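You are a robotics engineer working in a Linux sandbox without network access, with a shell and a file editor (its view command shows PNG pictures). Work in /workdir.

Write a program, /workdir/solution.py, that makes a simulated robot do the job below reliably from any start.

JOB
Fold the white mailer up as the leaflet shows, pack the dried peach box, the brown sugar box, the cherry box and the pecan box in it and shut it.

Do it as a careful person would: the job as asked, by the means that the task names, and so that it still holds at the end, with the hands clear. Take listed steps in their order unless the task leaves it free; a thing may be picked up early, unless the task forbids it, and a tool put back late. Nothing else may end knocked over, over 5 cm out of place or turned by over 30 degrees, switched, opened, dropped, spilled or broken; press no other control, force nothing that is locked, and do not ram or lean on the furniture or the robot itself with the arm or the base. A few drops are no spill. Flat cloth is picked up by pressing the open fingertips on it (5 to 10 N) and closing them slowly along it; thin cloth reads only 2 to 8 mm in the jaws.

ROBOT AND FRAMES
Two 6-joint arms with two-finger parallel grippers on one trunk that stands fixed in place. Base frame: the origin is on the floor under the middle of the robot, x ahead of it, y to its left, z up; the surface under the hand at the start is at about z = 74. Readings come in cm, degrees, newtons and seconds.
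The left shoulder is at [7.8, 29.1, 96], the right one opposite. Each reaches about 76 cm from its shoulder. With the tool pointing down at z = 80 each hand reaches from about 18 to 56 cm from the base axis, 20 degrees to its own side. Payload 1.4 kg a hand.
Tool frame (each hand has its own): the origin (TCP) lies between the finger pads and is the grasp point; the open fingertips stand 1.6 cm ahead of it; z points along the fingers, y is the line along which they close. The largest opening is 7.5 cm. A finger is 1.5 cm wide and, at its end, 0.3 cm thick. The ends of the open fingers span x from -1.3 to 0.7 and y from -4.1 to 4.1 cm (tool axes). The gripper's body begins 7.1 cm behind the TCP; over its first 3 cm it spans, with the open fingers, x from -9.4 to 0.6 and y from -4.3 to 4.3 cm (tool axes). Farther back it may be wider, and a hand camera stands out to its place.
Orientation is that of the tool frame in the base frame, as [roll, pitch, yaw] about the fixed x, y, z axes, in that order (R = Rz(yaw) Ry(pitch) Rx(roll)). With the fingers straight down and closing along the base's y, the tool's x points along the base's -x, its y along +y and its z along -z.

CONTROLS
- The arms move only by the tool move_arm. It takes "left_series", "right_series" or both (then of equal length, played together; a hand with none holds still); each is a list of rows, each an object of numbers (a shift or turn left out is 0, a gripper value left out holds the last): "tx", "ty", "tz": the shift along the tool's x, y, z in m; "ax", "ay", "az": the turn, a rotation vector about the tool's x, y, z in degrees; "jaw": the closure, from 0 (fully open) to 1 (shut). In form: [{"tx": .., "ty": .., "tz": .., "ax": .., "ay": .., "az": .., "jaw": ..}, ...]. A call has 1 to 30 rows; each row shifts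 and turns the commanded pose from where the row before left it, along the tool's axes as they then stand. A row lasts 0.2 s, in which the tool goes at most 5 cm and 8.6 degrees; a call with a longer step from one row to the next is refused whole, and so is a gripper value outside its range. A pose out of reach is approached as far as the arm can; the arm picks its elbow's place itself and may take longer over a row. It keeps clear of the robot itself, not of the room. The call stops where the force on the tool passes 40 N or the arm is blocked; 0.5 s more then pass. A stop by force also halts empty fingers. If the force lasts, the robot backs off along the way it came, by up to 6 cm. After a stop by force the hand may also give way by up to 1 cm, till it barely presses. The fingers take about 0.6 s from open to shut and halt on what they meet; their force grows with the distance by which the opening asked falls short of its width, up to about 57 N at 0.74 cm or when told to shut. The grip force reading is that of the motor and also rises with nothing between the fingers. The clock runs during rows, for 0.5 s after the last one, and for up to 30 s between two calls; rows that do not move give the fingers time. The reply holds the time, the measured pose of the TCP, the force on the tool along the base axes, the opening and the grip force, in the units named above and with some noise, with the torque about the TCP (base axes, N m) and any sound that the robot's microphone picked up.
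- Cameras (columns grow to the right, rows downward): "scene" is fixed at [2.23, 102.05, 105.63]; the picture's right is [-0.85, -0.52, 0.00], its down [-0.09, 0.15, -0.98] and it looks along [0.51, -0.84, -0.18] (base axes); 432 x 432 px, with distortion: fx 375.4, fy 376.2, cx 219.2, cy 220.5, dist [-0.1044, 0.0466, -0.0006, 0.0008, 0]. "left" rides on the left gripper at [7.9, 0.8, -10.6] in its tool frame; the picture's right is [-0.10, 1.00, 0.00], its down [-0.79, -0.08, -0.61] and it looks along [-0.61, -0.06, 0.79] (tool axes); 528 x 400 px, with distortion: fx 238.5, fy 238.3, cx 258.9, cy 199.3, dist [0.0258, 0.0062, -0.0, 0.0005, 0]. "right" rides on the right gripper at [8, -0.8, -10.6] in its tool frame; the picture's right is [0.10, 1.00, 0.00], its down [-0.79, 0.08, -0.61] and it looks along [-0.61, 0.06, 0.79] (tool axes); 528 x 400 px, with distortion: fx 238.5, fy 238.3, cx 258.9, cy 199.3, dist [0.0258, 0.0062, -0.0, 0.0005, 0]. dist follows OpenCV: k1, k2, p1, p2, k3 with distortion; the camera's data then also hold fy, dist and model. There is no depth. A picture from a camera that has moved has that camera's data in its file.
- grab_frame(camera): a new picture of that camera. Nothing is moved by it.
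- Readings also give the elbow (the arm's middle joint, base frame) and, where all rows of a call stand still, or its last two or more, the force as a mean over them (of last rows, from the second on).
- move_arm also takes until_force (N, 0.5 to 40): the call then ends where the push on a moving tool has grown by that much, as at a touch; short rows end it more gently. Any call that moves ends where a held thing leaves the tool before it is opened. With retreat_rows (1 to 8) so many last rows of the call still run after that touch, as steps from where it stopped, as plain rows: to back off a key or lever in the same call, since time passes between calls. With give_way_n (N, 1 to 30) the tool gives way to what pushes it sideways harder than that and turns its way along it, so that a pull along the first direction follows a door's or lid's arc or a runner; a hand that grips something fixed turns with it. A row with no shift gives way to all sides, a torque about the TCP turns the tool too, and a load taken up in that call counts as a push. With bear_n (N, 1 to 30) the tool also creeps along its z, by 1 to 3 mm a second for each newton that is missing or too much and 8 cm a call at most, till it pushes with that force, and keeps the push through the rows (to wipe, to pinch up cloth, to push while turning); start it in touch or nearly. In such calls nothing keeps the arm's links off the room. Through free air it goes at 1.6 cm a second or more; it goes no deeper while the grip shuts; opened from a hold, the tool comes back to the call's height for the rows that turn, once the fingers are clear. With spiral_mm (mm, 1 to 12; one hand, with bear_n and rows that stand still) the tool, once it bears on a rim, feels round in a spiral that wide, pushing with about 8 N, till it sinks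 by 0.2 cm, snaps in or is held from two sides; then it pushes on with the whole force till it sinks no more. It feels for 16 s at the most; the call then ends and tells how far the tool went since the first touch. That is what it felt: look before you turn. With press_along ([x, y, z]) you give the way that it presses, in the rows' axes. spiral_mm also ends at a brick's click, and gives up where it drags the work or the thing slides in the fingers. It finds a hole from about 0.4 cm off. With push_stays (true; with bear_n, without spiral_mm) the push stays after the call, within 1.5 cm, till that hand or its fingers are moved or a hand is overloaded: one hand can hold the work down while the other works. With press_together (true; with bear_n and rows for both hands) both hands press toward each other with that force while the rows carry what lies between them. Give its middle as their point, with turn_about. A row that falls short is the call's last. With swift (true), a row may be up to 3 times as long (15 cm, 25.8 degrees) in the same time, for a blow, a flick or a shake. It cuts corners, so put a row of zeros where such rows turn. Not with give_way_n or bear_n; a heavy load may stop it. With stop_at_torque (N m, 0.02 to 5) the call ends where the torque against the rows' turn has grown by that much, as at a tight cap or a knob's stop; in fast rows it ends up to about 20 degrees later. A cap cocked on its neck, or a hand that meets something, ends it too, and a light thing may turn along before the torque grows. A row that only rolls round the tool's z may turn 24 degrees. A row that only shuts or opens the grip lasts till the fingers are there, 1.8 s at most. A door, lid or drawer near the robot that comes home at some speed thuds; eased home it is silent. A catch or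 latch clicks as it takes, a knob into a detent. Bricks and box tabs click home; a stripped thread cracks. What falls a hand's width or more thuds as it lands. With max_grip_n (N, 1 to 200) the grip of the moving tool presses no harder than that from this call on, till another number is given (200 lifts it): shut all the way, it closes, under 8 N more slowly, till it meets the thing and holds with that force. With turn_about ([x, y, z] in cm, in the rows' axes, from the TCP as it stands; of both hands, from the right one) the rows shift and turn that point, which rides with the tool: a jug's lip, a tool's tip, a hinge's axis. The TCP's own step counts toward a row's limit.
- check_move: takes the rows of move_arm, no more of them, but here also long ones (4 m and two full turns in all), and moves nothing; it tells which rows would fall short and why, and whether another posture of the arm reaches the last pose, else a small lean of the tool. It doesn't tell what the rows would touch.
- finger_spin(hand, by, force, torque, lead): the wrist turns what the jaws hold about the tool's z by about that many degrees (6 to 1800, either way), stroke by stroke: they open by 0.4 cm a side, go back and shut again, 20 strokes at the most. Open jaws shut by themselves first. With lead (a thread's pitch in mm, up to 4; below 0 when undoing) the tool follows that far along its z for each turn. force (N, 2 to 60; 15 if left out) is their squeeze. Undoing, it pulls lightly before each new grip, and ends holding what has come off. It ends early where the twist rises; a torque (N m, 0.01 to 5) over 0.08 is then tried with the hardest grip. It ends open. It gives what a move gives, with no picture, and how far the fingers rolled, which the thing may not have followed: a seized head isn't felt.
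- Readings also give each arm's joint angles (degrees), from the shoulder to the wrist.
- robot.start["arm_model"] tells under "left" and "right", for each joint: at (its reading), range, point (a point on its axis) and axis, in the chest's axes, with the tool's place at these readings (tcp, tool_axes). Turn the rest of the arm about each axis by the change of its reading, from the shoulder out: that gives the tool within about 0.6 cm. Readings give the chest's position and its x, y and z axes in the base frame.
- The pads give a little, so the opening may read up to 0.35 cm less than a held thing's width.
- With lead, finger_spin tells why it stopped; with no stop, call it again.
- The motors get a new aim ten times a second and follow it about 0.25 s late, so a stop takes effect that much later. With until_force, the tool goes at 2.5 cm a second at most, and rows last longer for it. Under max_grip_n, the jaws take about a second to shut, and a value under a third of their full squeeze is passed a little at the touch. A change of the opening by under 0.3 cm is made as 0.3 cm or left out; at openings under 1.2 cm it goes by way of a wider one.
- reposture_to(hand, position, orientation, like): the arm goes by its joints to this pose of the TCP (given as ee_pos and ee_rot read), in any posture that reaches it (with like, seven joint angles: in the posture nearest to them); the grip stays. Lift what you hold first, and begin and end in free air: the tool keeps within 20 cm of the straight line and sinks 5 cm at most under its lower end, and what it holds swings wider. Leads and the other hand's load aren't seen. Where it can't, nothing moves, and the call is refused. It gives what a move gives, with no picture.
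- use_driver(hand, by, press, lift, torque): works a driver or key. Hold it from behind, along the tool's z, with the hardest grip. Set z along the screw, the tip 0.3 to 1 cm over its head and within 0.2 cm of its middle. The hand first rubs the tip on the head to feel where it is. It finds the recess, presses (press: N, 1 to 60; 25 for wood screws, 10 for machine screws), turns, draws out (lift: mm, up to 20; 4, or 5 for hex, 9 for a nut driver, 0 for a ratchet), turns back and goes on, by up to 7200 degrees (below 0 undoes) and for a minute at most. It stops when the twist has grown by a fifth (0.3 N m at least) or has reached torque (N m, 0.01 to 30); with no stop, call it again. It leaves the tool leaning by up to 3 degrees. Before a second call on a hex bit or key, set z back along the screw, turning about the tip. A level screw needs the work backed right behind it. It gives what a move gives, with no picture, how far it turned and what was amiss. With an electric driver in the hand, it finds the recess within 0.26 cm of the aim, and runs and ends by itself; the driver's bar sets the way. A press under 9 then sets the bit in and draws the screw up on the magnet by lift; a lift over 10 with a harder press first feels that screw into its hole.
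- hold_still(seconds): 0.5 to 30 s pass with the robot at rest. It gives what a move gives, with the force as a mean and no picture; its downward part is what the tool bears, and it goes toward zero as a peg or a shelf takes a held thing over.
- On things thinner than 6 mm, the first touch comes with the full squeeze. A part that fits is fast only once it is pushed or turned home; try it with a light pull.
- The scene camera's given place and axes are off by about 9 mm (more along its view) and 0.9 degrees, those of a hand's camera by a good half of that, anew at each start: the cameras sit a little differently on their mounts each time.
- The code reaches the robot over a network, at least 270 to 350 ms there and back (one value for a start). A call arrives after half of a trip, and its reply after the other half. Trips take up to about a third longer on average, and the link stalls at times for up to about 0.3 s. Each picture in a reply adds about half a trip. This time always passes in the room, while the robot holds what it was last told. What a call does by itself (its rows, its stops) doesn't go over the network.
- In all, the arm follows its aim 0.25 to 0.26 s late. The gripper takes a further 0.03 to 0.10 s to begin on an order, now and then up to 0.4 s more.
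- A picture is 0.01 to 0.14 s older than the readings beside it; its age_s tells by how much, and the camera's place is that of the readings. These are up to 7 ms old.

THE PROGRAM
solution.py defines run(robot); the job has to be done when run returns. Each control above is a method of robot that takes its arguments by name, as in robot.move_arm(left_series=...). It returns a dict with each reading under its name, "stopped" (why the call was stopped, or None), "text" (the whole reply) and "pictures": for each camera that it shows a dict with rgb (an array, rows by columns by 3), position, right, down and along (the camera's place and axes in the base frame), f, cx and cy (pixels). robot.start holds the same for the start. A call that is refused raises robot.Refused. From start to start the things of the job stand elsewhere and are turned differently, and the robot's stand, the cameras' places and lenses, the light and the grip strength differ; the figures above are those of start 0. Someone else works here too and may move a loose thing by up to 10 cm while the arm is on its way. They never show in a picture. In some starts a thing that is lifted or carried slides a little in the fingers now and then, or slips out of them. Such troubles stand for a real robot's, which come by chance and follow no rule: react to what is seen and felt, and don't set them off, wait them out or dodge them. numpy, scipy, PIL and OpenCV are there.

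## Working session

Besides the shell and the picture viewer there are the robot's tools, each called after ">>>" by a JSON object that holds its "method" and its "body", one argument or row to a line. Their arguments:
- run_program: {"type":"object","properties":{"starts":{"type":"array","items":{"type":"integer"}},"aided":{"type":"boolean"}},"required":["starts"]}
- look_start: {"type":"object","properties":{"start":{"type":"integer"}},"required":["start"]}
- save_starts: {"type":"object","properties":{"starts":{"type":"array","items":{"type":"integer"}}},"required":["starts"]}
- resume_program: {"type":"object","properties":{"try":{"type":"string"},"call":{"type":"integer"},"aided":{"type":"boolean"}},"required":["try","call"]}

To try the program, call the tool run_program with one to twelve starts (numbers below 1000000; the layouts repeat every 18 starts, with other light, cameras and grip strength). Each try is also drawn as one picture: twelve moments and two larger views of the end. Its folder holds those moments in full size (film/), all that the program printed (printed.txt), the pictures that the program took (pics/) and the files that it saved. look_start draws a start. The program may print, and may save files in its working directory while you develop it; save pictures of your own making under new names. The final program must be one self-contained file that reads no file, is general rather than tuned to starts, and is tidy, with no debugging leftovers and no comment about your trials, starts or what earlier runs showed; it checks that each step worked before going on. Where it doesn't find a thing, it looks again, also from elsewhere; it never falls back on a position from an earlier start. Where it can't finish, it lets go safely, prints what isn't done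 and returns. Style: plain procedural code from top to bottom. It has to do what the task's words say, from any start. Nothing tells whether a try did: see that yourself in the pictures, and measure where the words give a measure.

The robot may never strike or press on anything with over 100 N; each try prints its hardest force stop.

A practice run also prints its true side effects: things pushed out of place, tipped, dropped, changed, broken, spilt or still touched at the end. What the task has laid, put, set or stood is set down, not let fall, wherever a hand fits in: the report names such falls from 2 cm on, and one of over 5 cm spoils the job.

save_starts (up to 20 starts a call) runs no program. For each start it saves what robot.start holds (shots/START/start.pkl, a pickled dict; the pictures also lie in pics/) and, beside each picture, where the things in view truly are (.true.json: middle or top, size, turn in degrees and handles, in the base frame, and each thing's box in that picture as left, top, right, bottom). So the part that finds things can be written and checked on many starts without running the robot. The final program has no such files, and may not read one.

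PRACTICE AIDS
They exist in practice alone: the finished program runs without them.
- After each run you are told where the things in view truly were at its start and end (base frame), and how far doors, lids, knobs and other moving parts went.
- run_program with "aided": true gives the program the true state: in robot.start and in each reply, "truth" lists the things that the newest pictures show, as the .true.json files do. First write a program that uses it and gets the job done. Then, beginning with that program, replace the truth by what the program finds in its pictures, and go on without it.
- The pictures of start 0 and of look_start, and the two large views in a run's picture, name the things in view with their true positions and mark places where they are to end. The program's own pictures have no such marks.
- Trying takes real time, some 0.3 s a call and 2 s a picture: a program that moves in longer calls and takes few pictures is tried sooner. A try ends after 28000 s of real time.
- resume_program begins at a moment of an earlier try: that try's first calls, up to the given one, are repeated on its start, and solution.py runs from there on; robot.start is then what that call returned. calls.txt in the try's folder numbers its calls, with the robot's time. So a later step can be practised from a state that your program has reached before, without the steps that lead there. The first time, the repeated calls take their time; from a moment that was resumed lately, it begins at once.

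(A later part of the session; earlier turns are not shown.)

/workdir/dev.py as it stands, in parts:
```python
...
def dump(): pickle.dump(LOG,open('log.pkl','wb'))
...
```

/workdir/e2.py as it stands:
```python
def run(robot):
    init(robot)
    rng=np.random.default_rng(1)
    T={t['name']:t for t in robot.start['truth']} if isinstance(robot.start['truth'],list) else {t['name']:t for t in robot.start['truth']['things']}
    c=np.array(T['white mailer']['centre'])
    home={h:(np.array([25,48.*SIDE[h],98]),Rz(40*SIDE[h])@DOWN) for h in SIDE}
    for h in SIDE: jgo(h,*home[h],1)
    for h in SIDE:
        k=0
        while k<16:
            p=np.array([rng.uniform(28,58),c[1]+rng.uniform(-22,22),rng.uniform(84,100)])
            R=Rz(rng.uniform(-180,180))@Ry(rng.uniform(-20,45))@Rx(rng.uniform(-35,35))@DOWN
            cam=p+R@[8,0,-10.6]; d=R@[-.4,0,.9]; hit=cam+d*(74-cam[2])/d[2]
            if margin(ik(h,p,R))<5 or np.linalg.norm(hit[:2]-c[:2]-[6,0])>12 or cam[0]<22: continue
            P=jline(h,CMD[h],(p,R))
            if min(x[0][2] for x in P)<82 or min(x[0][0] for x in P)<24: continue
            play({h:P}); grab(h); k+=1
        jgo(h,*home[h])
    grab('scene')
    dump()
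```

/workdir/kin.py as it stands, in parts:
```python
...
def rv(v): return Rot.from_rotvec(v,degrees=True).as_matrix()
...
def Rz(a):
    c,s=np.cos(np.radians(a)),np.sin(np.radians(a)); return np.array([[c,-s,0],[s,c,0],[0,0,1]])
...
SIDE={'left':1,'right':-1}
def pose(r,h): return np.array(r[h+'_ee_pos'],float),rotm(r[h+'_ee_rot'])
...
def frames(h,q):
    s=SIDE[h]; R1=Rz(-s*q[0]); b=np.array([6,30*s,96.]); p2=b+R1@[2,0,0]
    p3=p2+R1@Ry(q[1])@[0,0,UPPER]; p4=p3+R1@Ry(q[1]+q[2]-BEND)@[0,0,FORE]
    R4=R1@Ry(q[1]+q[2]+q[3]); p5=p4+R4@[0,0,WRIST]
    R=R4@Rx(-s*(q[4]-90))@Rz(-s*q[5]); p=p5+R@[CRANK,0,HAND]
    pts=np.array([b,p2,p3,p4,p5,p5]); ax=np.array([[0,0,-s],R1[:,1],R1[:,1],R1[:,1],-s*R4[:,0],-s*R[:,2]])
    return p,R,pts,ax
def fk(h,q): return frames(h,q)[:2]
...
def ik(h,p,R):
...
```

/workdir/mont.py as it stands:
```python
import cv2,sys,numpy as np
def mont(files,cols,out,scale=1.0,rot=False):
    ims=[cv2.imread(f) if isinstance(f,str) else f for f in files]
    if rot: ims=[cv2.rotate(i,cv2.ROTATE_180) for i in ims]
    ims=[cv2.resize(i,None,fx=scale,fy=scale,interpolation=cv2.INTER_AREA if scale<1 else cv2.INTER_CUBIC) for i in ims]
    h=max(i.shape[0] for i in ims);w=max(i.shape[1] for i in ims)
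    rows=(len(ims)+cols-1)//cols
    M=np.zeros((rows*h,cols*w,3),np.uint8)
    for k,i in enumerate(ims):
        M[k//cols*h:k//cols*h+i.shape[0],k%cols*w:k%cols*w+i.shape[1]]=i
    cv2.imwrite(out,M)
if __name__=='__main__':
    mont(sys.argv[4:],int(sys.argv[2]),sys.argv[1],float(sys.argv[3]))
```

View /workdir/v/a.png

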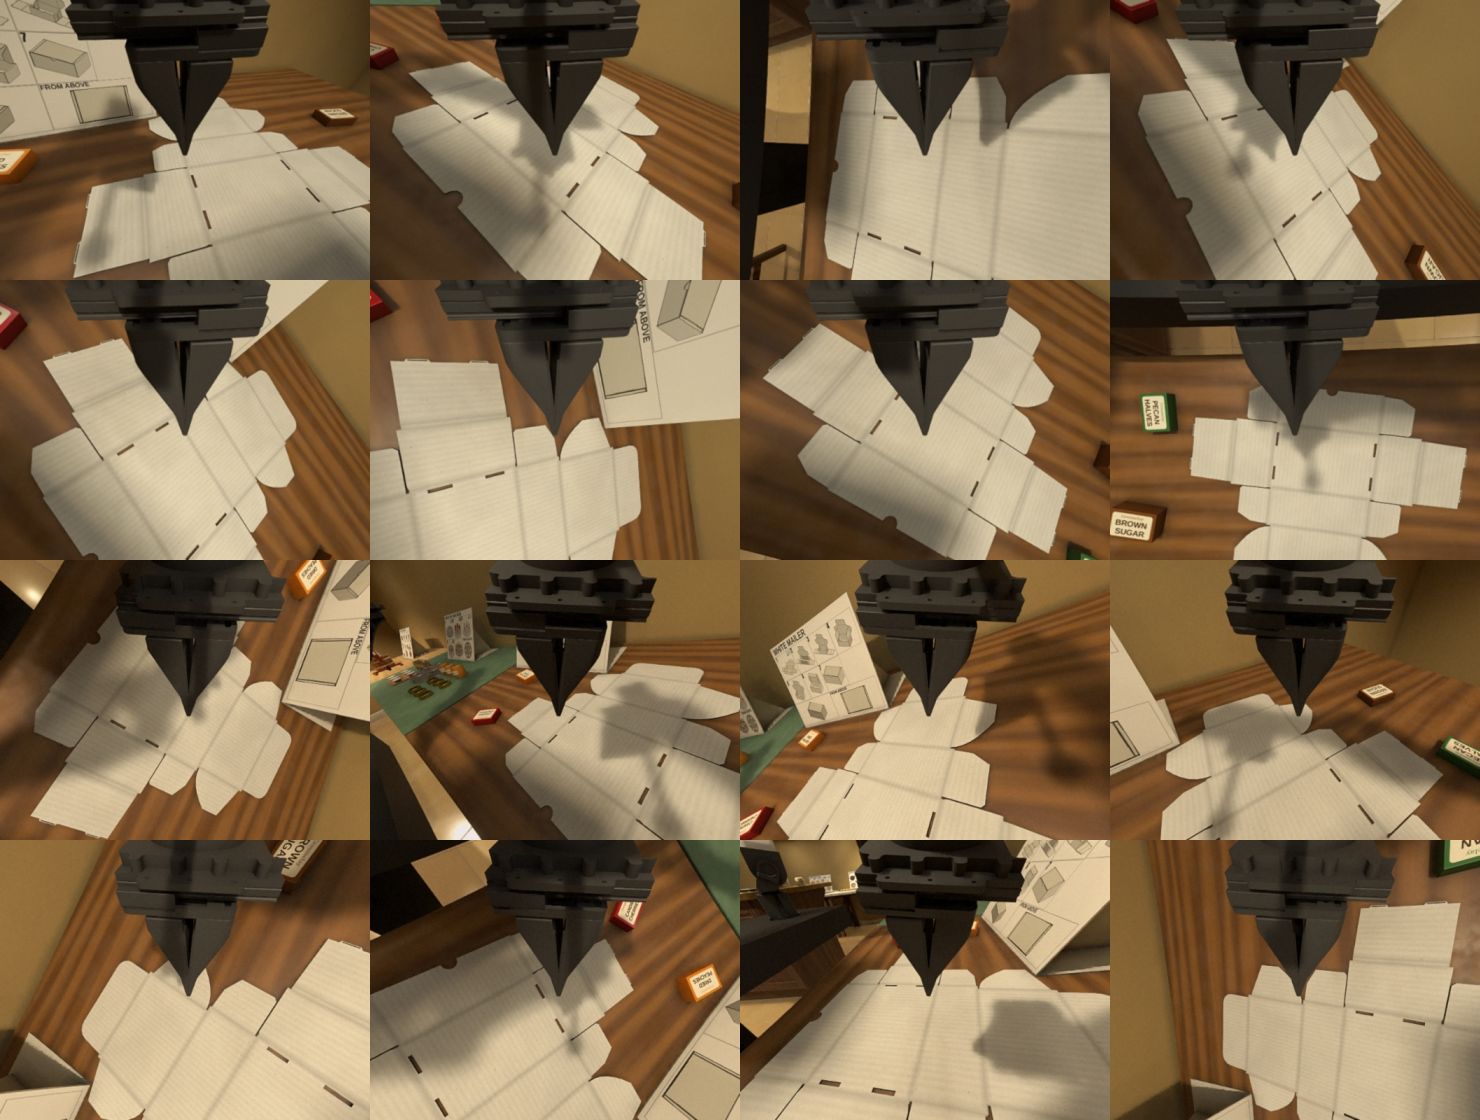

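```bash
cd /workdir; cat > an.py <<'E'
from kin import *
from mont import mont
import glob
def load(pat): return pickle.load(open(sorted(glob.glob(f'runs/{pat}/log.pkl'))[-1],'rb'))
def truth(r):
    t=r['truth']; t=t if isinstance(t,list) else t['things']
    return {x['name'].replace('white mailer ',''):x for x in t}
def campose(pic):
    R=np.array([pic['right'],pic['down'],pic['along']]).T; u,_,v=np.linalg.svd(R)
    return np.array(pic['position'],float),u@v
def proj(pic,cam,P):
    X=(np.asarray(P,float)-cam[0])@cam[1]; z=np.maximum(X[...,2],1e-3); x,y=X[...,0]/z,X[...,1]/z
    k1,k2,p1,p2,k3=pic['dist']; r=x*x+y*y; g=1+k1*r+k2*r*r
    return np.stack([pic['f']*(x*g+2*p1*x*y+p2*(r+2*x*x))+pic['cx'],pic['fy']*(y*g+p1*(r+2*y*y)+2*p2*x*y)+pic['cy']],-1)
def rect(pic,cam,M,s=12,xr=(-17,36),yr=(-28,28),z=.14):
    X,Y=np.meshgrid(np.arange(xr[1],xr[0],-1/s),np.arange(yr[1],yr[0],-1/s),indexing='ij')
    P=np.stack([X,Y,0*X+z],-1)@M[1].T+M[0]
    uv=np.clip(proj(pic,cam,P),-10,2000).astype(np.float32)
    return cv2.remap(np.ascontiguousarray(pic['rgb'][...,::-1]),uv[...,0],uv[...,1],cv2.INTER_CUBIC)
E
python3 - <<'E'
from an import *
L=load('003_start2')
m=truth(L[0]['r'])['white mailer']; M=(np.array(m['centre']),Rz(m['yaw']+90))
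ims=[]
for i,e in enumerate(L):
    if e['kind']=='grab' and e['cam']!='scene':
        h=e['cam'];pic=e['r']['pictures'][h]
        ims.append(rect(pic,campose(pic),M,s=8))
        r=L[i-1]['r']; q=ik(h,*pose(r,h)); qc=ik(h,*e['cmd'][h]); qp=ik(h,*L[i-2]['cmd'][h])
        if i<22 or i>55: print(h[0],np.sign(qc-qp),q-qc,pose(r,h)[0]-e['cmd'][h][0],r[h+'_wrist_force'], (ik(h,*pose(e['r'],h))-q) if h+'_ee_pos' in e['r'] else '')
print(L[5]['r'].keys(),L[4]['r'].keys())
mont([ims[i] for i in (2,6,8,12,14,16)],3,'v/a.png')
E
```

```text
l [ 1.  1.  1. -1. -1.  1.] [-0.55 -0.85 -0.52  1.44  0.56 -1.1 ] [0.04 0.62 0.68] [-0.3, -0.7, 2.2] 
l [ 1.  1. -1.  1. -1.  1.] [-0.46 -0.87  0.36 -0.85  1.64 -1.67] [0.78 0.68 0.35] [-9.4, 5.3, -1.6] 
l [ 1. -1.  1. -1.  1.  1.] [-0.17  0.67 -0.15  1.59 -1.61 -2.36] [-0.82  0.44 -0.5 ] [4.7, -4.9, -0.4] 
l [-1.  1. -1.  1. -1. -1.] [ 0.42 -1.44  1.41 -1.37  2.11  3.53] [-0.1   0.09  0.21] [-8.0, 1.4, 0.1] 
l [-1.  1. -1.  1. -1.  1.] [ 0.41 -1.51  1.23 -0.97  1.29 -2.82] [-0.35 -0.07  0.42] [-8.0, 0.5, 1.5] 
l [ 1. -1.  1. -1.  1. -1.] [-0.37  1.34 -1.01  1.04 -1.59  2.31] [-0.28 -0.15 -0.68] [5.2, -6.9, 2.0] 
l [-1. -1.  1. -1. -1.  1.] [ 0.53  1.34 -1.04  2.11  1.36 -2.61] [-0.35  0.25 -0.95] [4.6, -3.2, -0.7] 
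l [ 1.  1. -1.  1.  1. -1.] [-0.27  0.33  0.81 -1.82 -2.3   1.34] [-0.15 -0.51 -0.13] [-1.3, 1.5, -2.7] 
l [-1.  1. -1.  1. -1. -1.] [ 0.32 -1.01  0.8  -2.13  3.52  1.97] [ 0.63  0.31 -0.4 ] [-7.1, 1.8, -1.0] 
r [ 1.  1. -1.  1.  1. -1.] [-0.01 -1.07  0.71  0.6  -1.57  2.49] [-0.52 -0.27  0.15] [-3.6, -11.7, 0.1] 
r [-1. -1.  1. -1. -1.  1.] [ 0.46  1.31 -1.56  2.05  0.94 -1.13] [ 0.   -0.01  0.04] [0.5, 5.4, 1.8] 
r [-1.  1. -1.  1. -1. -1.] [ 0.14 -1.45  1.45 -2.32  3.31  1.8 ] [ 0.83 -0.4   0.41] [-7.7, -6.3, -1.7] 
r [ 1. -1.  1.  1.  1.  1.] [ 0.04  2.08 -1.8  -0.7  -2.23 -2.17] [ 0.33  1.01 -0.89] [6.2, 5.5, 0.8] 
r [-1. -1.  1. -1. -1.  1.] [ 0.27  1.39 -0.99  1.86  1.34 -1.48] [-0.09 -0.01 -1.07] [7.1, -0.7, -2.1] 
r [ 1.  1. -1.  1.  1. -1.] [-0.1  -0.95  0.71 -0.71 -1.67  2.27] [-0.35 -0.07 -0.05] [-2.9, -6.9, -0.1] 
dict_keys(['stopped', 'text', 't', 'left_ee_pos', 'left_ee_rot', 'left_wrist_force', 'left_wrist_torque', 'left_width', 'left_gripper_force', 'left_joint angles', 'left_elbow', 'right_ee_pos', 'right_ee_rot', 'right_wrist_force', 'right_wrist_torque', 'right_width', 'right_gripper_force', 'right_joint angles', 'right_elbow', "left joints allow a turn about the tool's z of", 'chest position', 'chest axes', 'truth', 'pictures']) dict_keys(['stopped', 'text', 'taken', 'truth', 'pictures'])
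```

View /workdir/v/a.png

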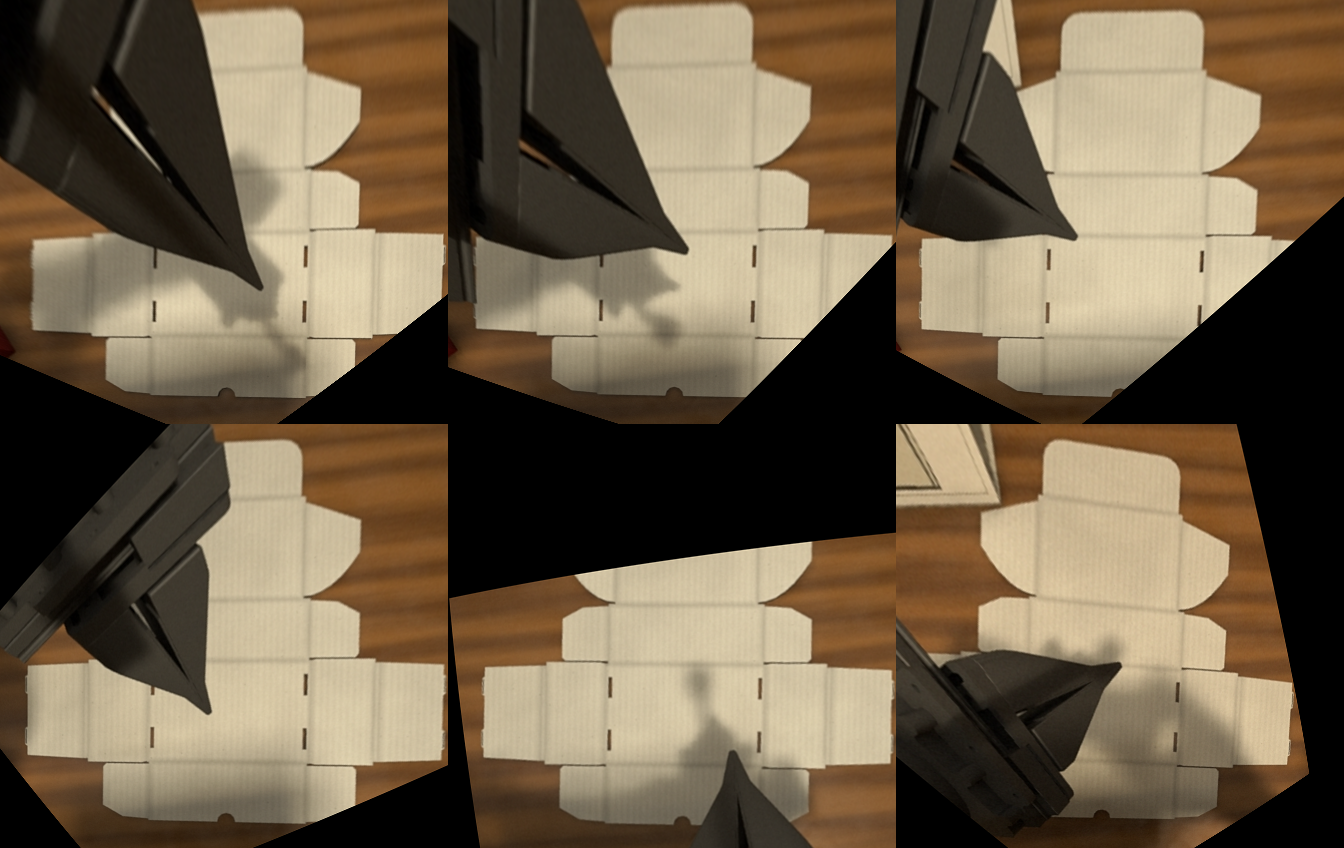

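```bash
cd /workdir; cat > fit0.py <<'E'
from an import *
from scipy.optimize import least_squares
from scipy.ndimage import map_coordinates, gaussian_filter
# straight edges of one half: (x0,y0,x1,y1), outside to the left of travel
SEG=np.array([(-13.42,1.5,-13.42,9),(-13.1,10,-13.1,12.3),(-12.9,13.2,-12.0,14.9),(-11.3,15.22,-7.3,15.22),(-6.25,15.6,-6.25,17.4),(-5.6,18.3,-5.6,24.4),(-1.6,24.9,1.6,24.9),(5.6,24.4,5.6,18.3),(6.25,17.4,6.25,15.6),(7.3,15.22,11.3,15.22),(12,14.9,12.9,13.2),(19.9,15.1,22.8,15.1),(23.35,14.7,24.85,9.3),(26,8.45,29.8,8.45),(32.05,6,32.05,0)])
def samples(SEG):
    P=[];N=[];I=[]
    for k,(a,b,c,d) in enumerate(SEG):
        L=np.hypot(c-a,d-b); n=np.array([-(d-b),c-a,0])/L
        for t in np.linspace(0,1,max(3,int(L/.4))):
            for s in (1,-1):
                P.append([a+(c-a)*t,s*(b+(d-b)*t),0]);N.append(n*[1,s,1]);I.append((k,t))
    return np.array(P),np.array(N),np.array(I)
def moved(cam,x): return cam[0]+x[:3],rv(x[3:])@cam[1]
def fitcam(pic,cam,M,SEG,spans=(30,20,12,6,3,3)):
    P,N,I=samples(SEG); P=P@M[1].T+M[0]; N=N@M[1].T
    im=pic['rgb'].astype(float); B=gaussian_filter(im[...,2],.6); Rr=gaussian_filter(im[...,0],.6)
    for span in spans:
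        Q=P.copy(); Q[:,2]=np.where(((cam[0]-P)*N).sum(1)>0,74.0,74.28)
        u=proj(pic,cam,Q); t=proj(pic,cam,Q+.05*np.cross(N,[0,0,1]))-u; n=t[:,::-1]*[1,-1]; n/=np.linalg.norm(n,axis=1)[:,None]+1e-9
        n*=np.sign(((proj(pic,cam,Q+.05*N)-u)*n).sum(1))[:,None]
        s=np.arange(-span-3,span+3.01,.25); xy=u[:,None]+s[:,None]*n[:,None]
        b=map_coordinates(B,[xy[...,1],xy[...,0]],order=1,mode='nearest'); r=map_coordinates(Rr,[xy[...,1],xy[...,0]],order=1,mode='nearest')
        g=b[:,9:-15]-b[:,15:-9]; ok=(r[:,24:]>1.7*b[:,24:])&(b[:,:-24]>1.4*b[:,24:])
        g=g*ok; k=g.argmax(1); d=s[12:-12][k]; m=u+d[:,None]*n
        good=(g.max(1)>8)&(m>5).all(1)&(m<[523,395]).all(1)&(abs(d)<span)
        f=lambda x:((proj(pic,moved(cam,x),Q[good])-m[good])*n[good]).sum(1)
        o=least_squares(lambda x:np.r_[f(x),x*(1 if span>5 else .1)],np.zeros(6),loss='cauchy',f_scale=span/6); res=f(o.x); cam=moved(cam,o.x)
    sc=((proj(pic,cam,Q+.1*N)-proj(pic,cam,Q))*n).sum(1)*10
    return cam,dict(I=I[good],res=res,sc=sc[good],Q=Q[good],m=m[good],n=n[good],facing=Q[good,2]<74.1)
if __name__=='__main__':
    V=[]
    for run in ('003_start2','003_start11'):
        L=load(run); m=truth(L[0]['r'])['white mailer']; M=(np.array(m['centre'][:2]+[74.14]),Rz(m['yaw']+90))
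        for i,e in enumerate(L):
            if e['kind']=='grab' and e['cam']!='scene':
                pic=e['r']['pictures'][e['cam']]; V.append(dict(run=run,i=i,h=e['cam'],pic=pic,cam=campose(pic),M=M,r=L[i-1]['r'],cmd=e['cmd']))
    for it in range(4):
        for v in V: v['cam'],v['o']=fitcam(v['pic'],v['cam'],v['M'],SEG,*([(4,3)] if it else []))
        print(np.array([np.median(abs(v['o']['res'])) for v in V]))
        for k in range(len(SEG)):
            t,e,w,fc=[np.concatenate([f(v['o'])[v['o']['I'][:,0]==k] for v in V]) for f in (lambda o:o['I'][:,1],lambda o:-o['res']/o['sc'],lambda o:o['sc'],lambda o:o['facing'])]
            x=least_squares(lambda x:((x[0]*(1-t)+x[1]*t-e)*w)[~fc],[0,0],loss='cauchy',f_scale=.3).x
            a,b,c,d=SEG[k]; n=np.array([-(d-b),c-a])/np.hypot(c-a,d-b)
            if abs(n).max()>.999: x[:]=x.mean()
            SEG[k]+=np.r_[n*x[0],n*x[1]]
            if it==3: print(SEG[k],np.median(e[fc]) if fc.any() else None,fc.sum(),(~fc).sum())
    pickle.dump(V,open('V.pkl','wb'))
    S=0;W=0
    for v in V:
        a=rect(v['pic'],v['cam'],v['M'],s=28,xr=(-15,34),yr=(-26.5,26.5)).astype(np.float32)
        X,Y=np.meshgrid(np.arange(34,-15,-1/28),np.arange(26.5,-26.5,-1/28),indexing='ij'); c=v['M'][1].T@(v['cam'][0]-v['M'][0])
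        d2=(X-c[0])**2+(Y-c[1])**2+c[2]**2
        w=cv2.erode((a[...,2]>75).astype(np.uint8),np.ones((15,15)))|cv2.erode(cv2.dilate((a[...,2]>75).astype(np.uint8),np.ones((21,21))),np.ones((35,35)))
        w=w*(c[2]**3/d2**2.5*1e3)**2; S=S+a*w[...,None]; W=W+w
    im=(S/(W[...,None]+1e-12)); cv2.imwrite('v/mosaic.png',im)
    im=np.ascontiguousarray(np.clip(im[:,700:]*1.25,0,255).astype(np.uint8).transpose(1,0,2))
    for x in range(-14,34,2): cv2.putText(im,str(x),(int((34-x)*28)-8,12),0,.4,(0,0,255))
    for y in range(0,27,2):
        cv2.putText(im,str(y),(0,int((26.5+y)*28)-700+4),0,.4,(0,255,255))
        for x in range(-14,34,2): cv2.circle(im,(int((34-x)*28),int((26.5+y)*28)-700),1,(255,0,0),-1)
    cv2.imwrite('v/a.png',im)
E
python3 fit0.py | tail -19
```

```text
[0.2  0.12 0.02 0.04 0.03 0.02 0.16 0.04 0.04 0.03 0.23 0.17 0.22 0.02 0.23 0.02 0.02 0.21 0.03 0.05 0.21 0.04 0.02 0.06 0.05 0.04 0.04 0.04 0.02 0.02 0.23 0.04 0.23 0.21 0.24 0.23 0.03 0.04 0.2
 0.17 0.05 0.01 0.02 0.21 0.23 0.03 0.21 0.03 0.17 0.04 0.23 0.02 0.02 0.03 0.08 0.09 0.23 0.24 0.02 0.04 0.03 0.21 0.22 0.06]
[0.2  0.03 0.03 0.03 0.03 0.02 0.16 0.03 0.1  0.04 0.25 0.13 0.18 0.02 0.23 0.02 0.01 0.21 0.04 0.05 0.21 0.03 0.02 0.03 0.02 0.01 0.02 0.14 0.01 0.03 0.18 0.08 0.24 0.22 0.22 0.23 0.04 0.06 0.18
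 0.16 0.06 0.03 0.02 0.2  0.24 0.01 0.24 0.03 0.14 0.02 0.23 0.04 0.02 0.05 0.09 0.08 0.21 0.24 0.03 0.02 0.03 0.19 0.21 0.01]
[-13.42   1.5  -13.42   9.  ] -0.0007141509477754644 258 1124
[-13.11  10.   -13.11  12.3 ] 0.021557135093667888 65 264
[-12.78  13.14 -11.86  14.82] -0.006650047623073865 6 239
[-11.3   15.22  -7.3   15.22] -0.0014256456179151604 30 635
[-6.29 15.6  -6.29 17.4 ] -0.042894389200691184 109 112
[-5.73 18.3  -5.73 24.4 ] -0.02534068445887311 460 468
[-1.6  24.89  1.6  24.89] None 0 476
[ 5.74 24.4   5.74 18.3 ] 2.35063483403302e-05 128 1052
[ 6.31 17.4   6.31 15.6 ] -0.0010844472137307346 28 282
[ 7.3  15.23 11.3  15.23] -0.0002540460297986758 90 837
[11.88 14.84 12.81 13.15] -0.005109129930327605 8 362
[19.9  15.11 22.8  15.11] 0.0005842409511519683 56 483
[22.72 14.52 24.61  9.23] None 0 1120
[26.    8.27 29.8   8.27] -0.030439940406370908 162 515
[32.12  6.   32.12  0.  ] None 0 980[ WARN:0@16.335] global loadsave.cpp:1063 imwrite_ Unsupported depth image for selected encoder is fallbacked to CV_8U.
```

View /workdir/v/a.png

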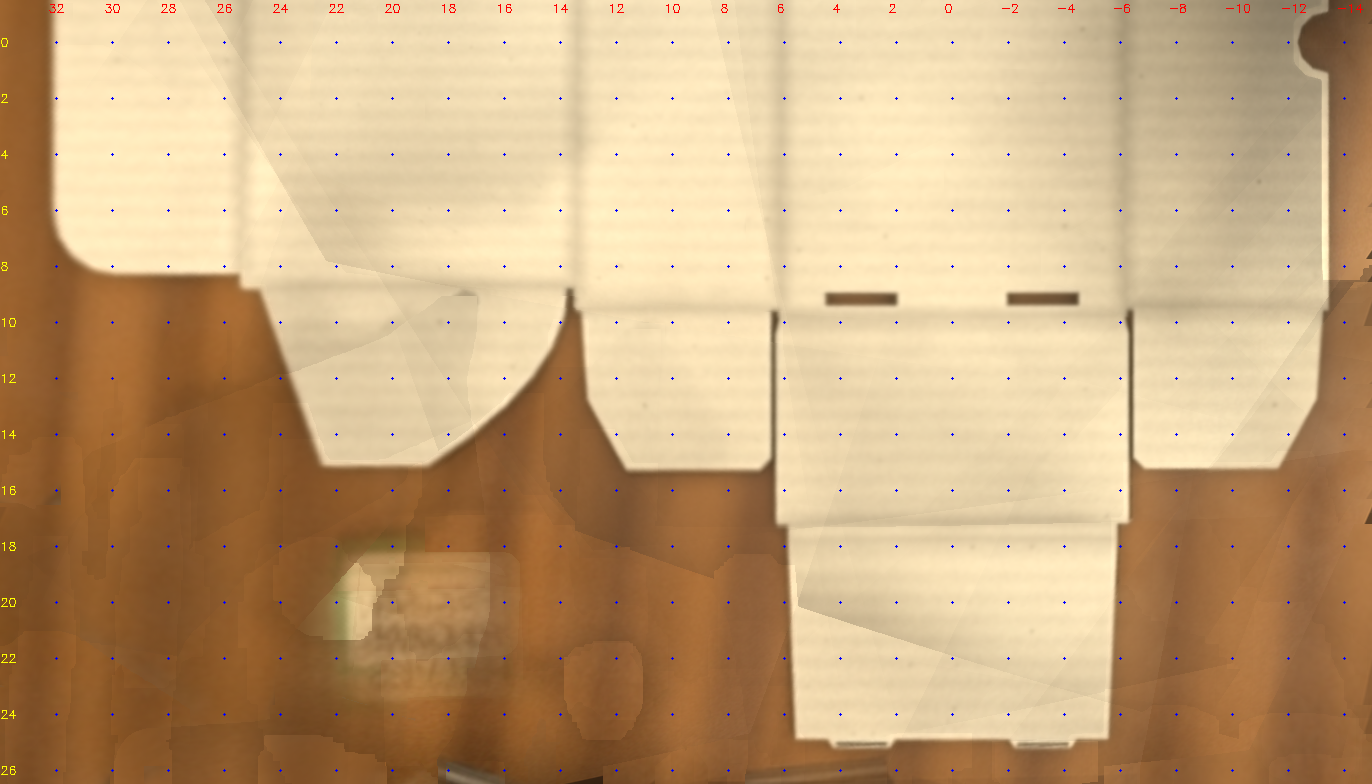

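```bash
cd /workdir; python3 - <<'E'
import re
s=open('fit0.py').read()
s=re.sub(r"SEG=np.array\(.*\n","SEG=np.array([(-13.42,1.5,-13.42,9),(-13.18,10,-13.05,12.3),(-12.78,13.14,-11.86,14.82),(-11.3,15.22,-7.3,15.22),(-6.29,15.6,-6.29,16.9),(-5.85,17.8,-5.6,24.4),(-1.6,24.9,1.6,24.9),(5.6,24.4,5.85,17.8),(6.29,16.9,6.29,15.6),(7.3,15.22,11.3,15.22),(11.86,14.82,12.78,13.14),(19.1,15.1,22.2,15.1),(22.72,14.52,24.61,9.23),(26,8.27,29.6,8.27),(32.12,5.6,32.12,0),(16.1,13.15,18.4,14.95)])\n",s,1)
s=s[:s.index("    S=0;W=0")]
s=s.replace("d=s[12:-12][k];","k=np.clip(k,2,g.shape[1]-3); ii=np.arange(len(k)); g0=b[:,9:-15]-b[:,15:-9]; a_,b_,c_=g0[ii,k-2],g0[ii,k],g0[ii,k+2]; d=s[12:-12][k]+.5*np.clip((c_-a_)/(2*np.maximum(2*b_-a_-c_,1e-6)),-1,1);")
open('fit0.py','w').write(s)
E
python3 fit0.py | tail -18
cat > fit1.py <<'E'
from fit0 import *
V=pickle.load(open('V.pkl','rb'))
for run in ('003_start2','003_start11'):
  for h in SIDE:
    W=[v for v in V if v['run']==run and v['h']==h]
    print(run,h)
    for v in W:
        p,R=pose(v['r'],h); c,C=campose(v['pic']); mp,mR=R.T@(c-p),R.T@C
        Rt=v['cam'][1]@mR.T; pt=v['cam'][0]-Rt@mp; q=ik(h,p,R)
        if run=='003_start2': print(q.round(0),np.sign(ik(h,*v['cmd'][h])-q).astype(int),(ik(h,pt,Rt)-q).round(1),(pt-p).round(1),len(v['o']['res']))
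E
python3 fit1.py
```

```text
[0.11 0.1  0.09 0.09 0.07 0.07 0.1  0.08 0.07 0.07 0.13 0.09 0.07 0.05 0.08 0.07 0.08 0.14 0.1  0.06 0.09 0.05 0.07 0.07 0.09 0.07 0.08 0.08 0.05 0.1  0.09 0.06 0.11 0.07 0.09 0.09 0.09 0.08 0.08
 0.1  0.09 0.08 0.08 0.09 0.07 0.05 0.09 0.08 0.13 0.07 0.14 0.11 0.09 0.08 0.07 0.06 0.06 0.09 0.08 0.07 0.09 0.08 0.07 0.09]
[-13.43   1.5  -13.43   9.  ] 0.006128380898592021 257 1121
[-13.2   10.   -13.05  12.3 ] 0.018165679318582012 28 300
[-12.78  13.14 -11.86  14.82] 0.0010275156696613092 6 239
[-11.3   15.21  -7.3   15.21] -0.0008661061674524352 29 635
[-6.3 15.6 -6.3 16.9] -0.03417452296164456 105 100
[-5.87 17.8  -5.62 24.4 ] -0.03392916606092841 416 579
[-1.6  24.88  1.6  24.88] None 0 476
[ 5.61 24.4   5.86 17.8 ] -0.004392636046194772 121 1148
[ 6.29 16.9   6.29 15.6 ] -0.008673032960345297 25 249
[ 7.3  15.23 11.3  15.23] 0.0037543071977489562 90 837
[11.87 14.82 12.79 13.15] 0.0007426613987171355 8 362
[19.1  15.11 22.2  15.11] 0.0003532299157822618 56 508
[22.71 14.51 24.59  9.22] None 0 1114
[26.    8.27 29.6   8.27] -0.022453231619324387 162 519
[32.11  5.6  32.11  0.  ] None 0 853
[16.11 13.14 18.43 14.91] -0.05901695645997673 351 247
003_start2 left
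[ 22.  19. 101.  48.  85.   5.] [ 1  1  1 -1 -1  1] [ 0.7  0.6  0.4 -0.2  1.5  1.9] [-0.2 -0.  -0.5] 156
[25. 55. 56. 53. 70. 21.] [ 1  1 -1  1 -1  1] [ 0.3  1.1 -1.   0.7  1.6  1.6] [-0.   0.  -0.7] 119
[ 48.  27. 103.  35.  90.  81.] [ 1 -1  1 -1  1  1] [-0.1  1.7 -0.8  0.6  1.5  0.8] [ 0.4  0.4 -1. ] 217
[ 20.  35.  88.  51.  58. -22.] [-1  1 -1  1 -1 -1] [ 0.7  0.3  0.5 -0.3  1.2  2.1] [-0.4 -0.2 -0.4] 190
[ 13.  54.  71.  66.  51. 108.] [-1  1 -1  1 -1  1] [ 0.7  1.6 -2.2  1.1  1.5  1.5] [ 0.2 -0.3 -0.7] 99
[ 51.  22.  85.  61. 106. -33.] [ 1 -1  1 -1  1 -1] [-0.2  0.1  2.  -1.1  0.9  1. ] [-0.1  0.6 -0.9] 197
[ 34.  10. 124.  17.  75.  84.] [-1 -1  1 -1 -1  1] [ 0.5  1.9 -1.1  0.7  1.8  1. ] [ 0.3 -0.  -0.9] 185
[ 40.  11. 119.  22.  87.  82.] [ 1 -1 -1  1  1 -1] [ 0.   1.9 -0.9  0.3  1.6  1.1] [ 0.5  0.1 -0.9] 191
[12. 30. 98. 44. 57. 60.] [-1  1 -1  1 -1 -1] [ 0.8  1.1 -1.1  0.6  1.6  2.1] [ 0.2 -0.3 -0.6] 175
[ 67.  23. 100.  59. 137. -52.] [ 1 -1  1  1  1 -1] [-0.9 -0.1  2.3 -2.3  1.  -0.2] [ 0.4  0.8 -0.6] 230
[-4. 39. 94. 37. 43. 70.] [-1  1 -1 -1 -1  1] [ 1.1  1.1 -1.3  0.5  1.3  2.5] [ 0.3 -0.6 -0.5] 139
[ 31.  16. 100.  50.  85.  55.] [-1 -1  1  1  1 -1] [ 0.4  1.3 -0.2 -0.1  1.5  1.7] [ 0.2  0.  -0.8] 188
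[21. 46. 73. 71. 62. 43.] [-1  1 -1  1 -1 -1] [ 0.8  1.  -0.9  0.1  1.6  2.1] [ 0.1 -0.3 -0.6] 221
[ 36.  36.  76.  59.  80. -59.] [ 1 -1  1 -1  1 -1] [-0.   0.5  0.9 -0.1  0.9  1.4] [-0.3  0.5 -0.7] 134
[  74.   16.  114.   32.  126. -107.] [ 1 -1  1 -1  1 -1] [-1.3  0.5  1.6 -1.4  0.5 -0.6] [ 0.7  1.  -0.9] 185
[ 37.  29.  70.  70. 110. -63.] [-1  1 -1  1 -1  1] [-0.  -0.3  1.9 -0.9  0.7  0.8] [-0.2  0.4 -0.6] 236
003_start2 right
[ 61.  52.  63.  74. 132. -34.] [ 1  1  1 -1  1 -1] [-0.8  0.9 -2.2  3.9  0.5 -4.3] [ 0.6 -0.7  0.8] 233
[36. 23. 97. 55. 76. 31.] [-1 -1  1 -1 -1  1] [-0.4  0.7 -1.9  4.3  0.1 -4.5] [-0.4 -1.   0.4] 227
[ 43.  15. 102.  42.  77.  21.] [ 1 -1  1 -1  1 -1] [-1.   0.1 -0.5  3.7 -0.  -4.9] [-0.3 -1.6 -0.2] 204
[20. 35. 75. 54. 61. 51.] [-1  1 -1  1 -1  1] [-0.4  0.4 -1.8  4.  -0.3 -4.6] [-0.7 -0.7  0.3] 136
[11. 37. 82. 47. 62. 13.] [-1  1  1 -1  1 -1] [-0.5 -0.2 -0.5  3.5 -0.3 -4.6] [-0.9 -0.8  0.2] 160
[  51.   38.   76.   69.   91. -102.] [-1  1 -1  1  1 -1] [-2.   1.7 -3.6  3.7  0.4 -5.4] [ 1.3 -0.8  0.4] 119
[ 40.  41.  59.  74. 105.  85.] [-1  1 -1  1  1  1] [ 0.3  3.1 -5.8  5.7 -0.7 -3.7] [-0.7 -0.1  0.2] 170
[40. 24. 86. 49. 95. 76.] [-1 -1  1 -1 -1 -1] [ 0.2  1.4 -2.6  4.4 -0.  -3.8] [-0.8 -0.6 -0.2] 155
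[ 8. 47. 77. 45. 60. 79.] [ 1  1 -1  1 -1  1] [-0.3  0.5 -2.4  4.1 -0.7 -4.1] [-0.5 -0.3  0.6] 110
[15. 34. 81. 57. 67. 88.] [ 1 -1  1  1  1  1] [-0.1  1.6 -4.   4.9 -0.9 -3.9] [-0.4  0.   0.7] 179
[ 69.  56.  57.  60. 123. -58.] [ 1  1 -1 -1  1 -1] [-1.4  0.4 -1.1  3.   0.5 -5.3] [ 1.1 -1.1  0.4] 106
[ 68.  12. 105.  41. 119. -27.] [-1 -1  1 -1 -1  1] [-1.1 -0.1  0.3  2.7  0.2 -5.3] [ 0.5 -1.5 -0. ] 152
[ 31.  55.  53.  66.  72. -51.] [-1  1 -1  1 -1 -1] [-1.5  1.4 -3.3  4.5  0.7 -5.1] [ 0.6 -1.7  0.3] 127
[ 42.  45.  66.  74.  85. -31.] [-1 -1  1  1  1  1] [-1.2  1.3 -3.   4.3  0.4 -5.1] [ 0.5 -1.2  0.6] 138
[  1.  23. 122.   7.  49. 104.] [-1 -1  1 -1 -1  1] [ 0.  -0.3 -1.3  3.8 -0.7 -3.8] [-0.6  0.2  0.3] 164
[ 62.  24. 100.  54. 119. -95.] [ 1  1 -1  1  1 -1] [-1.8  0.5 -1.8  2.8  0.4 -5.6] [ 1.  -0.6  0.5] 147
003_start11 left
003_start11 right<stdin>:3: DeprecationWarning: 'count' is passed as positional argument
```

```bash
cd /workdir; cat > fit1.py <<'E'
from fit0 import *
import sys
V=pickle.load(open('V.pkl','rb'))
def grav(h,q):
    p,R,pts,ax=frames(h,q)
    ms=[(1,1.47,(pts[1]+pts[2])/2),(2,.98,(pts[2]+pts[3])/2),(3,.47,(pts[3]+pts[4])/2),(4,.4,pts[4]+R[:,2]*3),(5,.6,pts[4]+R[:,2]*8)]
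    t=np.zeros(6)
    for j in range(6):
        for k,m,c in ms:
            if k>=j: t[j]+=np.cross(c-pts[j],[0,0,-9.81*m])@ax[j]/100
    return t
G=dict(off=5,mp=3,mr=3,sag=4,back=6,gain=6,base=6,xy=2)
def model(v,X):
    h=v['h']; q=v['q']; g=lambda k:X.get(k,np.zeros(G[k]))
    qq=q+np.r_[g('off'),0]+np.r_[0,g('sag'),0]*v['g']+g('back')*v['sg']+g('gain')*(q-[35,30,85,50,90,0])/100
    p,R=fk(h,qq); b=np.array([6,30*SIDE[h],96]); B=rv(g('base')[3:]); p=b+B@(p-b)+g('base')[:3]+np.r_[g('xy'),0]; R=B@R
    return p+R@(v['mp']+g('mp')),R@rv(g('mr'))@v['mR']
for v in V:
    h=v['h']; p,R=pose(v['r'],h); c,C=campose(v['pic']); v['q']=ik(h,p,R); v['mp'],v['mR']=R.T@(c-p),R.T@C
    v['g']=grav(h,v['q']); v['sg']=np.sign(ik(h,*v['cmd'][h])-v['q'])
def resid(v,X):
    o=v['o']; k=abs(o['res'])<.5
    return (((proj(v['pic'],model(v,X),o['Q'])-o['m'])*o['n']).sum(1))[k][::2]
for keys in (['off','mp','mr'],['off','mp','mr','sag'],['off','mp','mr','back'],['off','mp','mr','sag','back'],['off','mp','mr','sag','back','gain'],['off','mp','mr','sag','back','base']):
  print(keys)
  for run in ('003_start2','003_start11'):
    for h in SIDE:
        W=[v for v in V if v['run']==run and v['h']==h]
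        un=lambda x:dict(zip(keys,np.split(x,np.cumsum([G[k] for k in keys]))))
        o=least_squares(lambda x:np.r_[np.concatenate([resid(v,un(x)) for v in W]),x*.3],np.zeros(sum(G[k] for k in keys)))
        X=un(o.x); tip=np.array([0,-1.2,14.5])
        e=np.array([(lambda m:m[0]+m[1]@tip)(model(v,X))-v['cam'][0]-v['cam'][1]@tip for v in W])
        print('  ',h[0],'px %.2f'%np.sqrt(np.mean(o.fun**2)),'tip',e.std(0),*(X.values()))
E
python3 fit1.py
```

```text
['off', 'mp', 'mr']
   l px 1.60 tip [0.11 0.17 0.14] [-0.51 -0.29  0.79  0.41  0.59] [-0.   -0.61  0.82] [-0.37 -0.39 -0.71]
   r px 2.12 tip [0.14 0.23 0.16] [-0.81 -0.08  0.42  1.04 -0.21] [ 0.28 -1.   -0.51] [ 0.27  1.18 -4.5 ]
   l px 1.23 tip [0.14 0.14 0.11] [-0.57  0.74 -0.16  0.24 -0.27] [ 0.06  0.28 -0.28] [-0.35  0.11 -0.08]
   r px 1.11 tip [0.11 0.16 0.12] [-0.74  0.76 -0.38  0.38 -0.86] [ 0.64  0.34 -0.89] [ 0.14 -1.06 -1.13]
['off', 'mp', 'mr', 'sag']
   l px 1.21 tip [0.09 0.16 0.14] [-0.45 -0.22  1.45  1.01  0.69] [-0.01 -0.54  0.95] [-0.2  -0.43 -0.73] [ 0.02 -0.32  1.16 -0.25]
   r px 1.54 tip [0.15 0.18 0.16] [-0.96  1.7   0.03  2.76 -0.29] [ 0.56 -0.9  -0.3 ] [ 0.29  0.77 -4.67] [-0.07 -0.44  2.    0.17]
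   l px 0.92 tip [0.08 0.16 0.12] [-0.53  1.4  -2.27  1.05 -0.24] [ 0.18  0.37 -0.1 ] [-0.23 -0.12 -0.08] [-0.02  0.2   0.6  -0.03]
   r px 0.88 tip [0.13 0.21 0.11] [-0.68  0.75  0.25  0.82 -0.76] [ 0.67  0.53 -0.58] [ 0.3  -1.12 -1.  ] [-0.02 -0.22  1.07  0.65]
['off', 'mp', 'mr', 'back']
   l px 1.06 tip [0.09 0.12 0.1 ] [-0.25  0.35  0.17  0.6   0.93] [ 0.1  -0.61  0.59] [-0.22 -0.46 -0.88] [-0.11 -0.2  -0.04 -0.14  0.11 -0.26]
   r px 1.87 tip [0.11 0.2  0.2 ] [-0.79  0.43 -0.42  1.7  -0.16] [ 0.49 -1.15 -0.44] [ 0.1   0.77 -4.54] [-0.1  -0.21 -0.14 -0.19 -0.08 -0.23]
   l px 0.90 tip [0.12 0.1  0.07] [-0.46  0.85 -0.38  0.41 -0.15] [ 0.11  0.19 -0.26] [-0.45  0.08 -0.2 ] [-0.03 -0.12  0.03 -0.08 -0.05 -0.07]
   r px 0.74 tip [0.08 0.09 0.1 ] [-0.68  1.13 -0.91  0.7  -0.78] [ 0.6   0.29 -0.99] [ 0.08 -0.99 -1.13] [-0.2  -0.07  0.03 -0.05 -0.07 -0.05]
['off', 'mp', 'mr', 'sag', 'back']
   l px 0.89 tip [0.08 0.11 0.11] [-0.26 -0.09  0.55  0.85  0.91] [ 0.05 -0.58  0.75] [-0.17 -0.51 -0.88] [ 0.04 -0.14  0.74 -0.35] [-0.14 -0.14  0.02 -0.07 -0.01 -0.21]
   r px 1.46 tip [0.15 0.17 0.18] [-0.98  1.98 -0.15  2.65 -0.25] [ 0.71 -1.01 -0.35] [ 0.17  0.55 -4.75] [-0.08 -0.4   1.85 -0.01] [-0.09 -0.07 -0.03  0.03 -0.13 -0.09]
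   l px 0.70 tip [0.07 0.1  0.08] [-0.44  0.92 -1.21  1.01 -0.13] [ 0.17  0.26 -0.  ] [-0.34 -0.05 -0.2 ] [-0.    0.02  0.69  0.27] [-0.05 -0.1   0.03 -0.03 -0.1  -0.03]
   r px 0.52 tip [0.09 0.1  0.07] [-0.69  0.17 -1.02  0.72 -0.75] [ 0.55  0.38 -0.65] [ 0.1  -0.89 -1.11] [0.02 0.1  0.67 0.91] [-0.19 -0.06 -0.01 -0.03 -0.11 -0.13]
['off', 'mp', 'mr', 'sag', 'back', 'gain']
   l px 0.69 tip [0.1  0.11 0.13] [-0.29 -2.22  1.24  1.22  0.85] [ 0.04 -0.61  0.92] [-0.18 -0.51 -0.85] [ 0.26 -0.29  0.5  17.29] [-0.11 -0.11  0.05 -0.03 -0.04 -0.22] [-0.13 -3.11 -0.9  -1.75 16.04 -0.03]
   r px 0.98 tip [0.17 0.18 0.19] [-0.93  2.85 -4.82  2.39 -0.34] [ 1.   -1.13 -1.12] [ 0.05 -0.13 -4.89] [0.02 0.37 0.87 6.54] [-0.09 -0.09 -0.08 -0.   -0.1  -0.05] [-1.96  0.64  3.43  2.99  7.2   0.34]
   l px 0.65 tip [0.07 0.11 0.08] [-0.4   0.12  0.16  0.72 -0.17] [ 0.17  0.28 -0.19] [-0.35 -0.08 -0.19] [ 0.12 -0.26  0.87  8.23] [-0.07 -0.09  0.01 -0.06 -0.1  -0.06] [-0.41 -2.08 -0.35  0.32  7.71  0.12]
   r px 0.45 tip [0.08 0.11 0.07] [-0.67 -1.03 -0.99  0.43 -0.73] [ 0.57  0.36 -0.78] [ 0.06 -0.95 -1.08] [0.18 0.09 0.78 2.3 ] [-0.16 -0.08 -0.02 -0.04 -0.09 -0.16] [-0.71 -1.27  0.77  0.97  1.26  0.04]
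['off', 'mp', 'mr', 'sag', 'back', 'base']
   l px 0.54 tip [0.05 0.06 0.05] [0.11 0.11 0.43 1.41 0.62] [ 0.1  -0.57  0.5 ] [-0.03 -0.4  -1.42] [ 0.06 -0.07  0.66  0.85] [-0.13 -0.03  0.02 -0.06 -0.08 -0.14] [ 0.49 -0.02 -0.47 -0.08 -1.24 -0.11]
   r px 0.51 tip [0.06 0.08 0.04] [-0.34 -0.31  1.    1.72 -0.64] [ 0.61 -0.97 -1.15] [ 0.23  0.38 -4.47] [0.04 0.07 0.24 0.32] [-0.11 -0.06  0.01 -0.01 -0.11 -0.13] [ 1.05  0.62 -0.57 -0.05 -0.93 -0.34]
   l px 0.43 tip [0.05 0.05 0.04] [ 0.14 -0.48  0.35  1.37 -0.3 ] [ 0.26  0.16 -0.13] [-0.27 -0.16 -0.9 ] [ 0.06 -0.14  0.57  0.66] [-0.06 -0.09 -0.02 -0.08 -0.1  -0.04] [ 0.73  0.22 -0.67 -0.13 -0.43 -0.14]
   r px 0.33 tip [0.07 0.08 0.03] [-0.37 -0.2  -0.25  0.67 -0.86] [ 0.54  0.31 -0.9 ] [ 0.02 -0.9  -1.17] [0.06 0.08 0.53 1.01] [-0.16 -0.07 -0.03 -0.05 -0.1  -0.13] [ 0.13  0.27 -0.39 -0.03 -0.65 -0.37]
```

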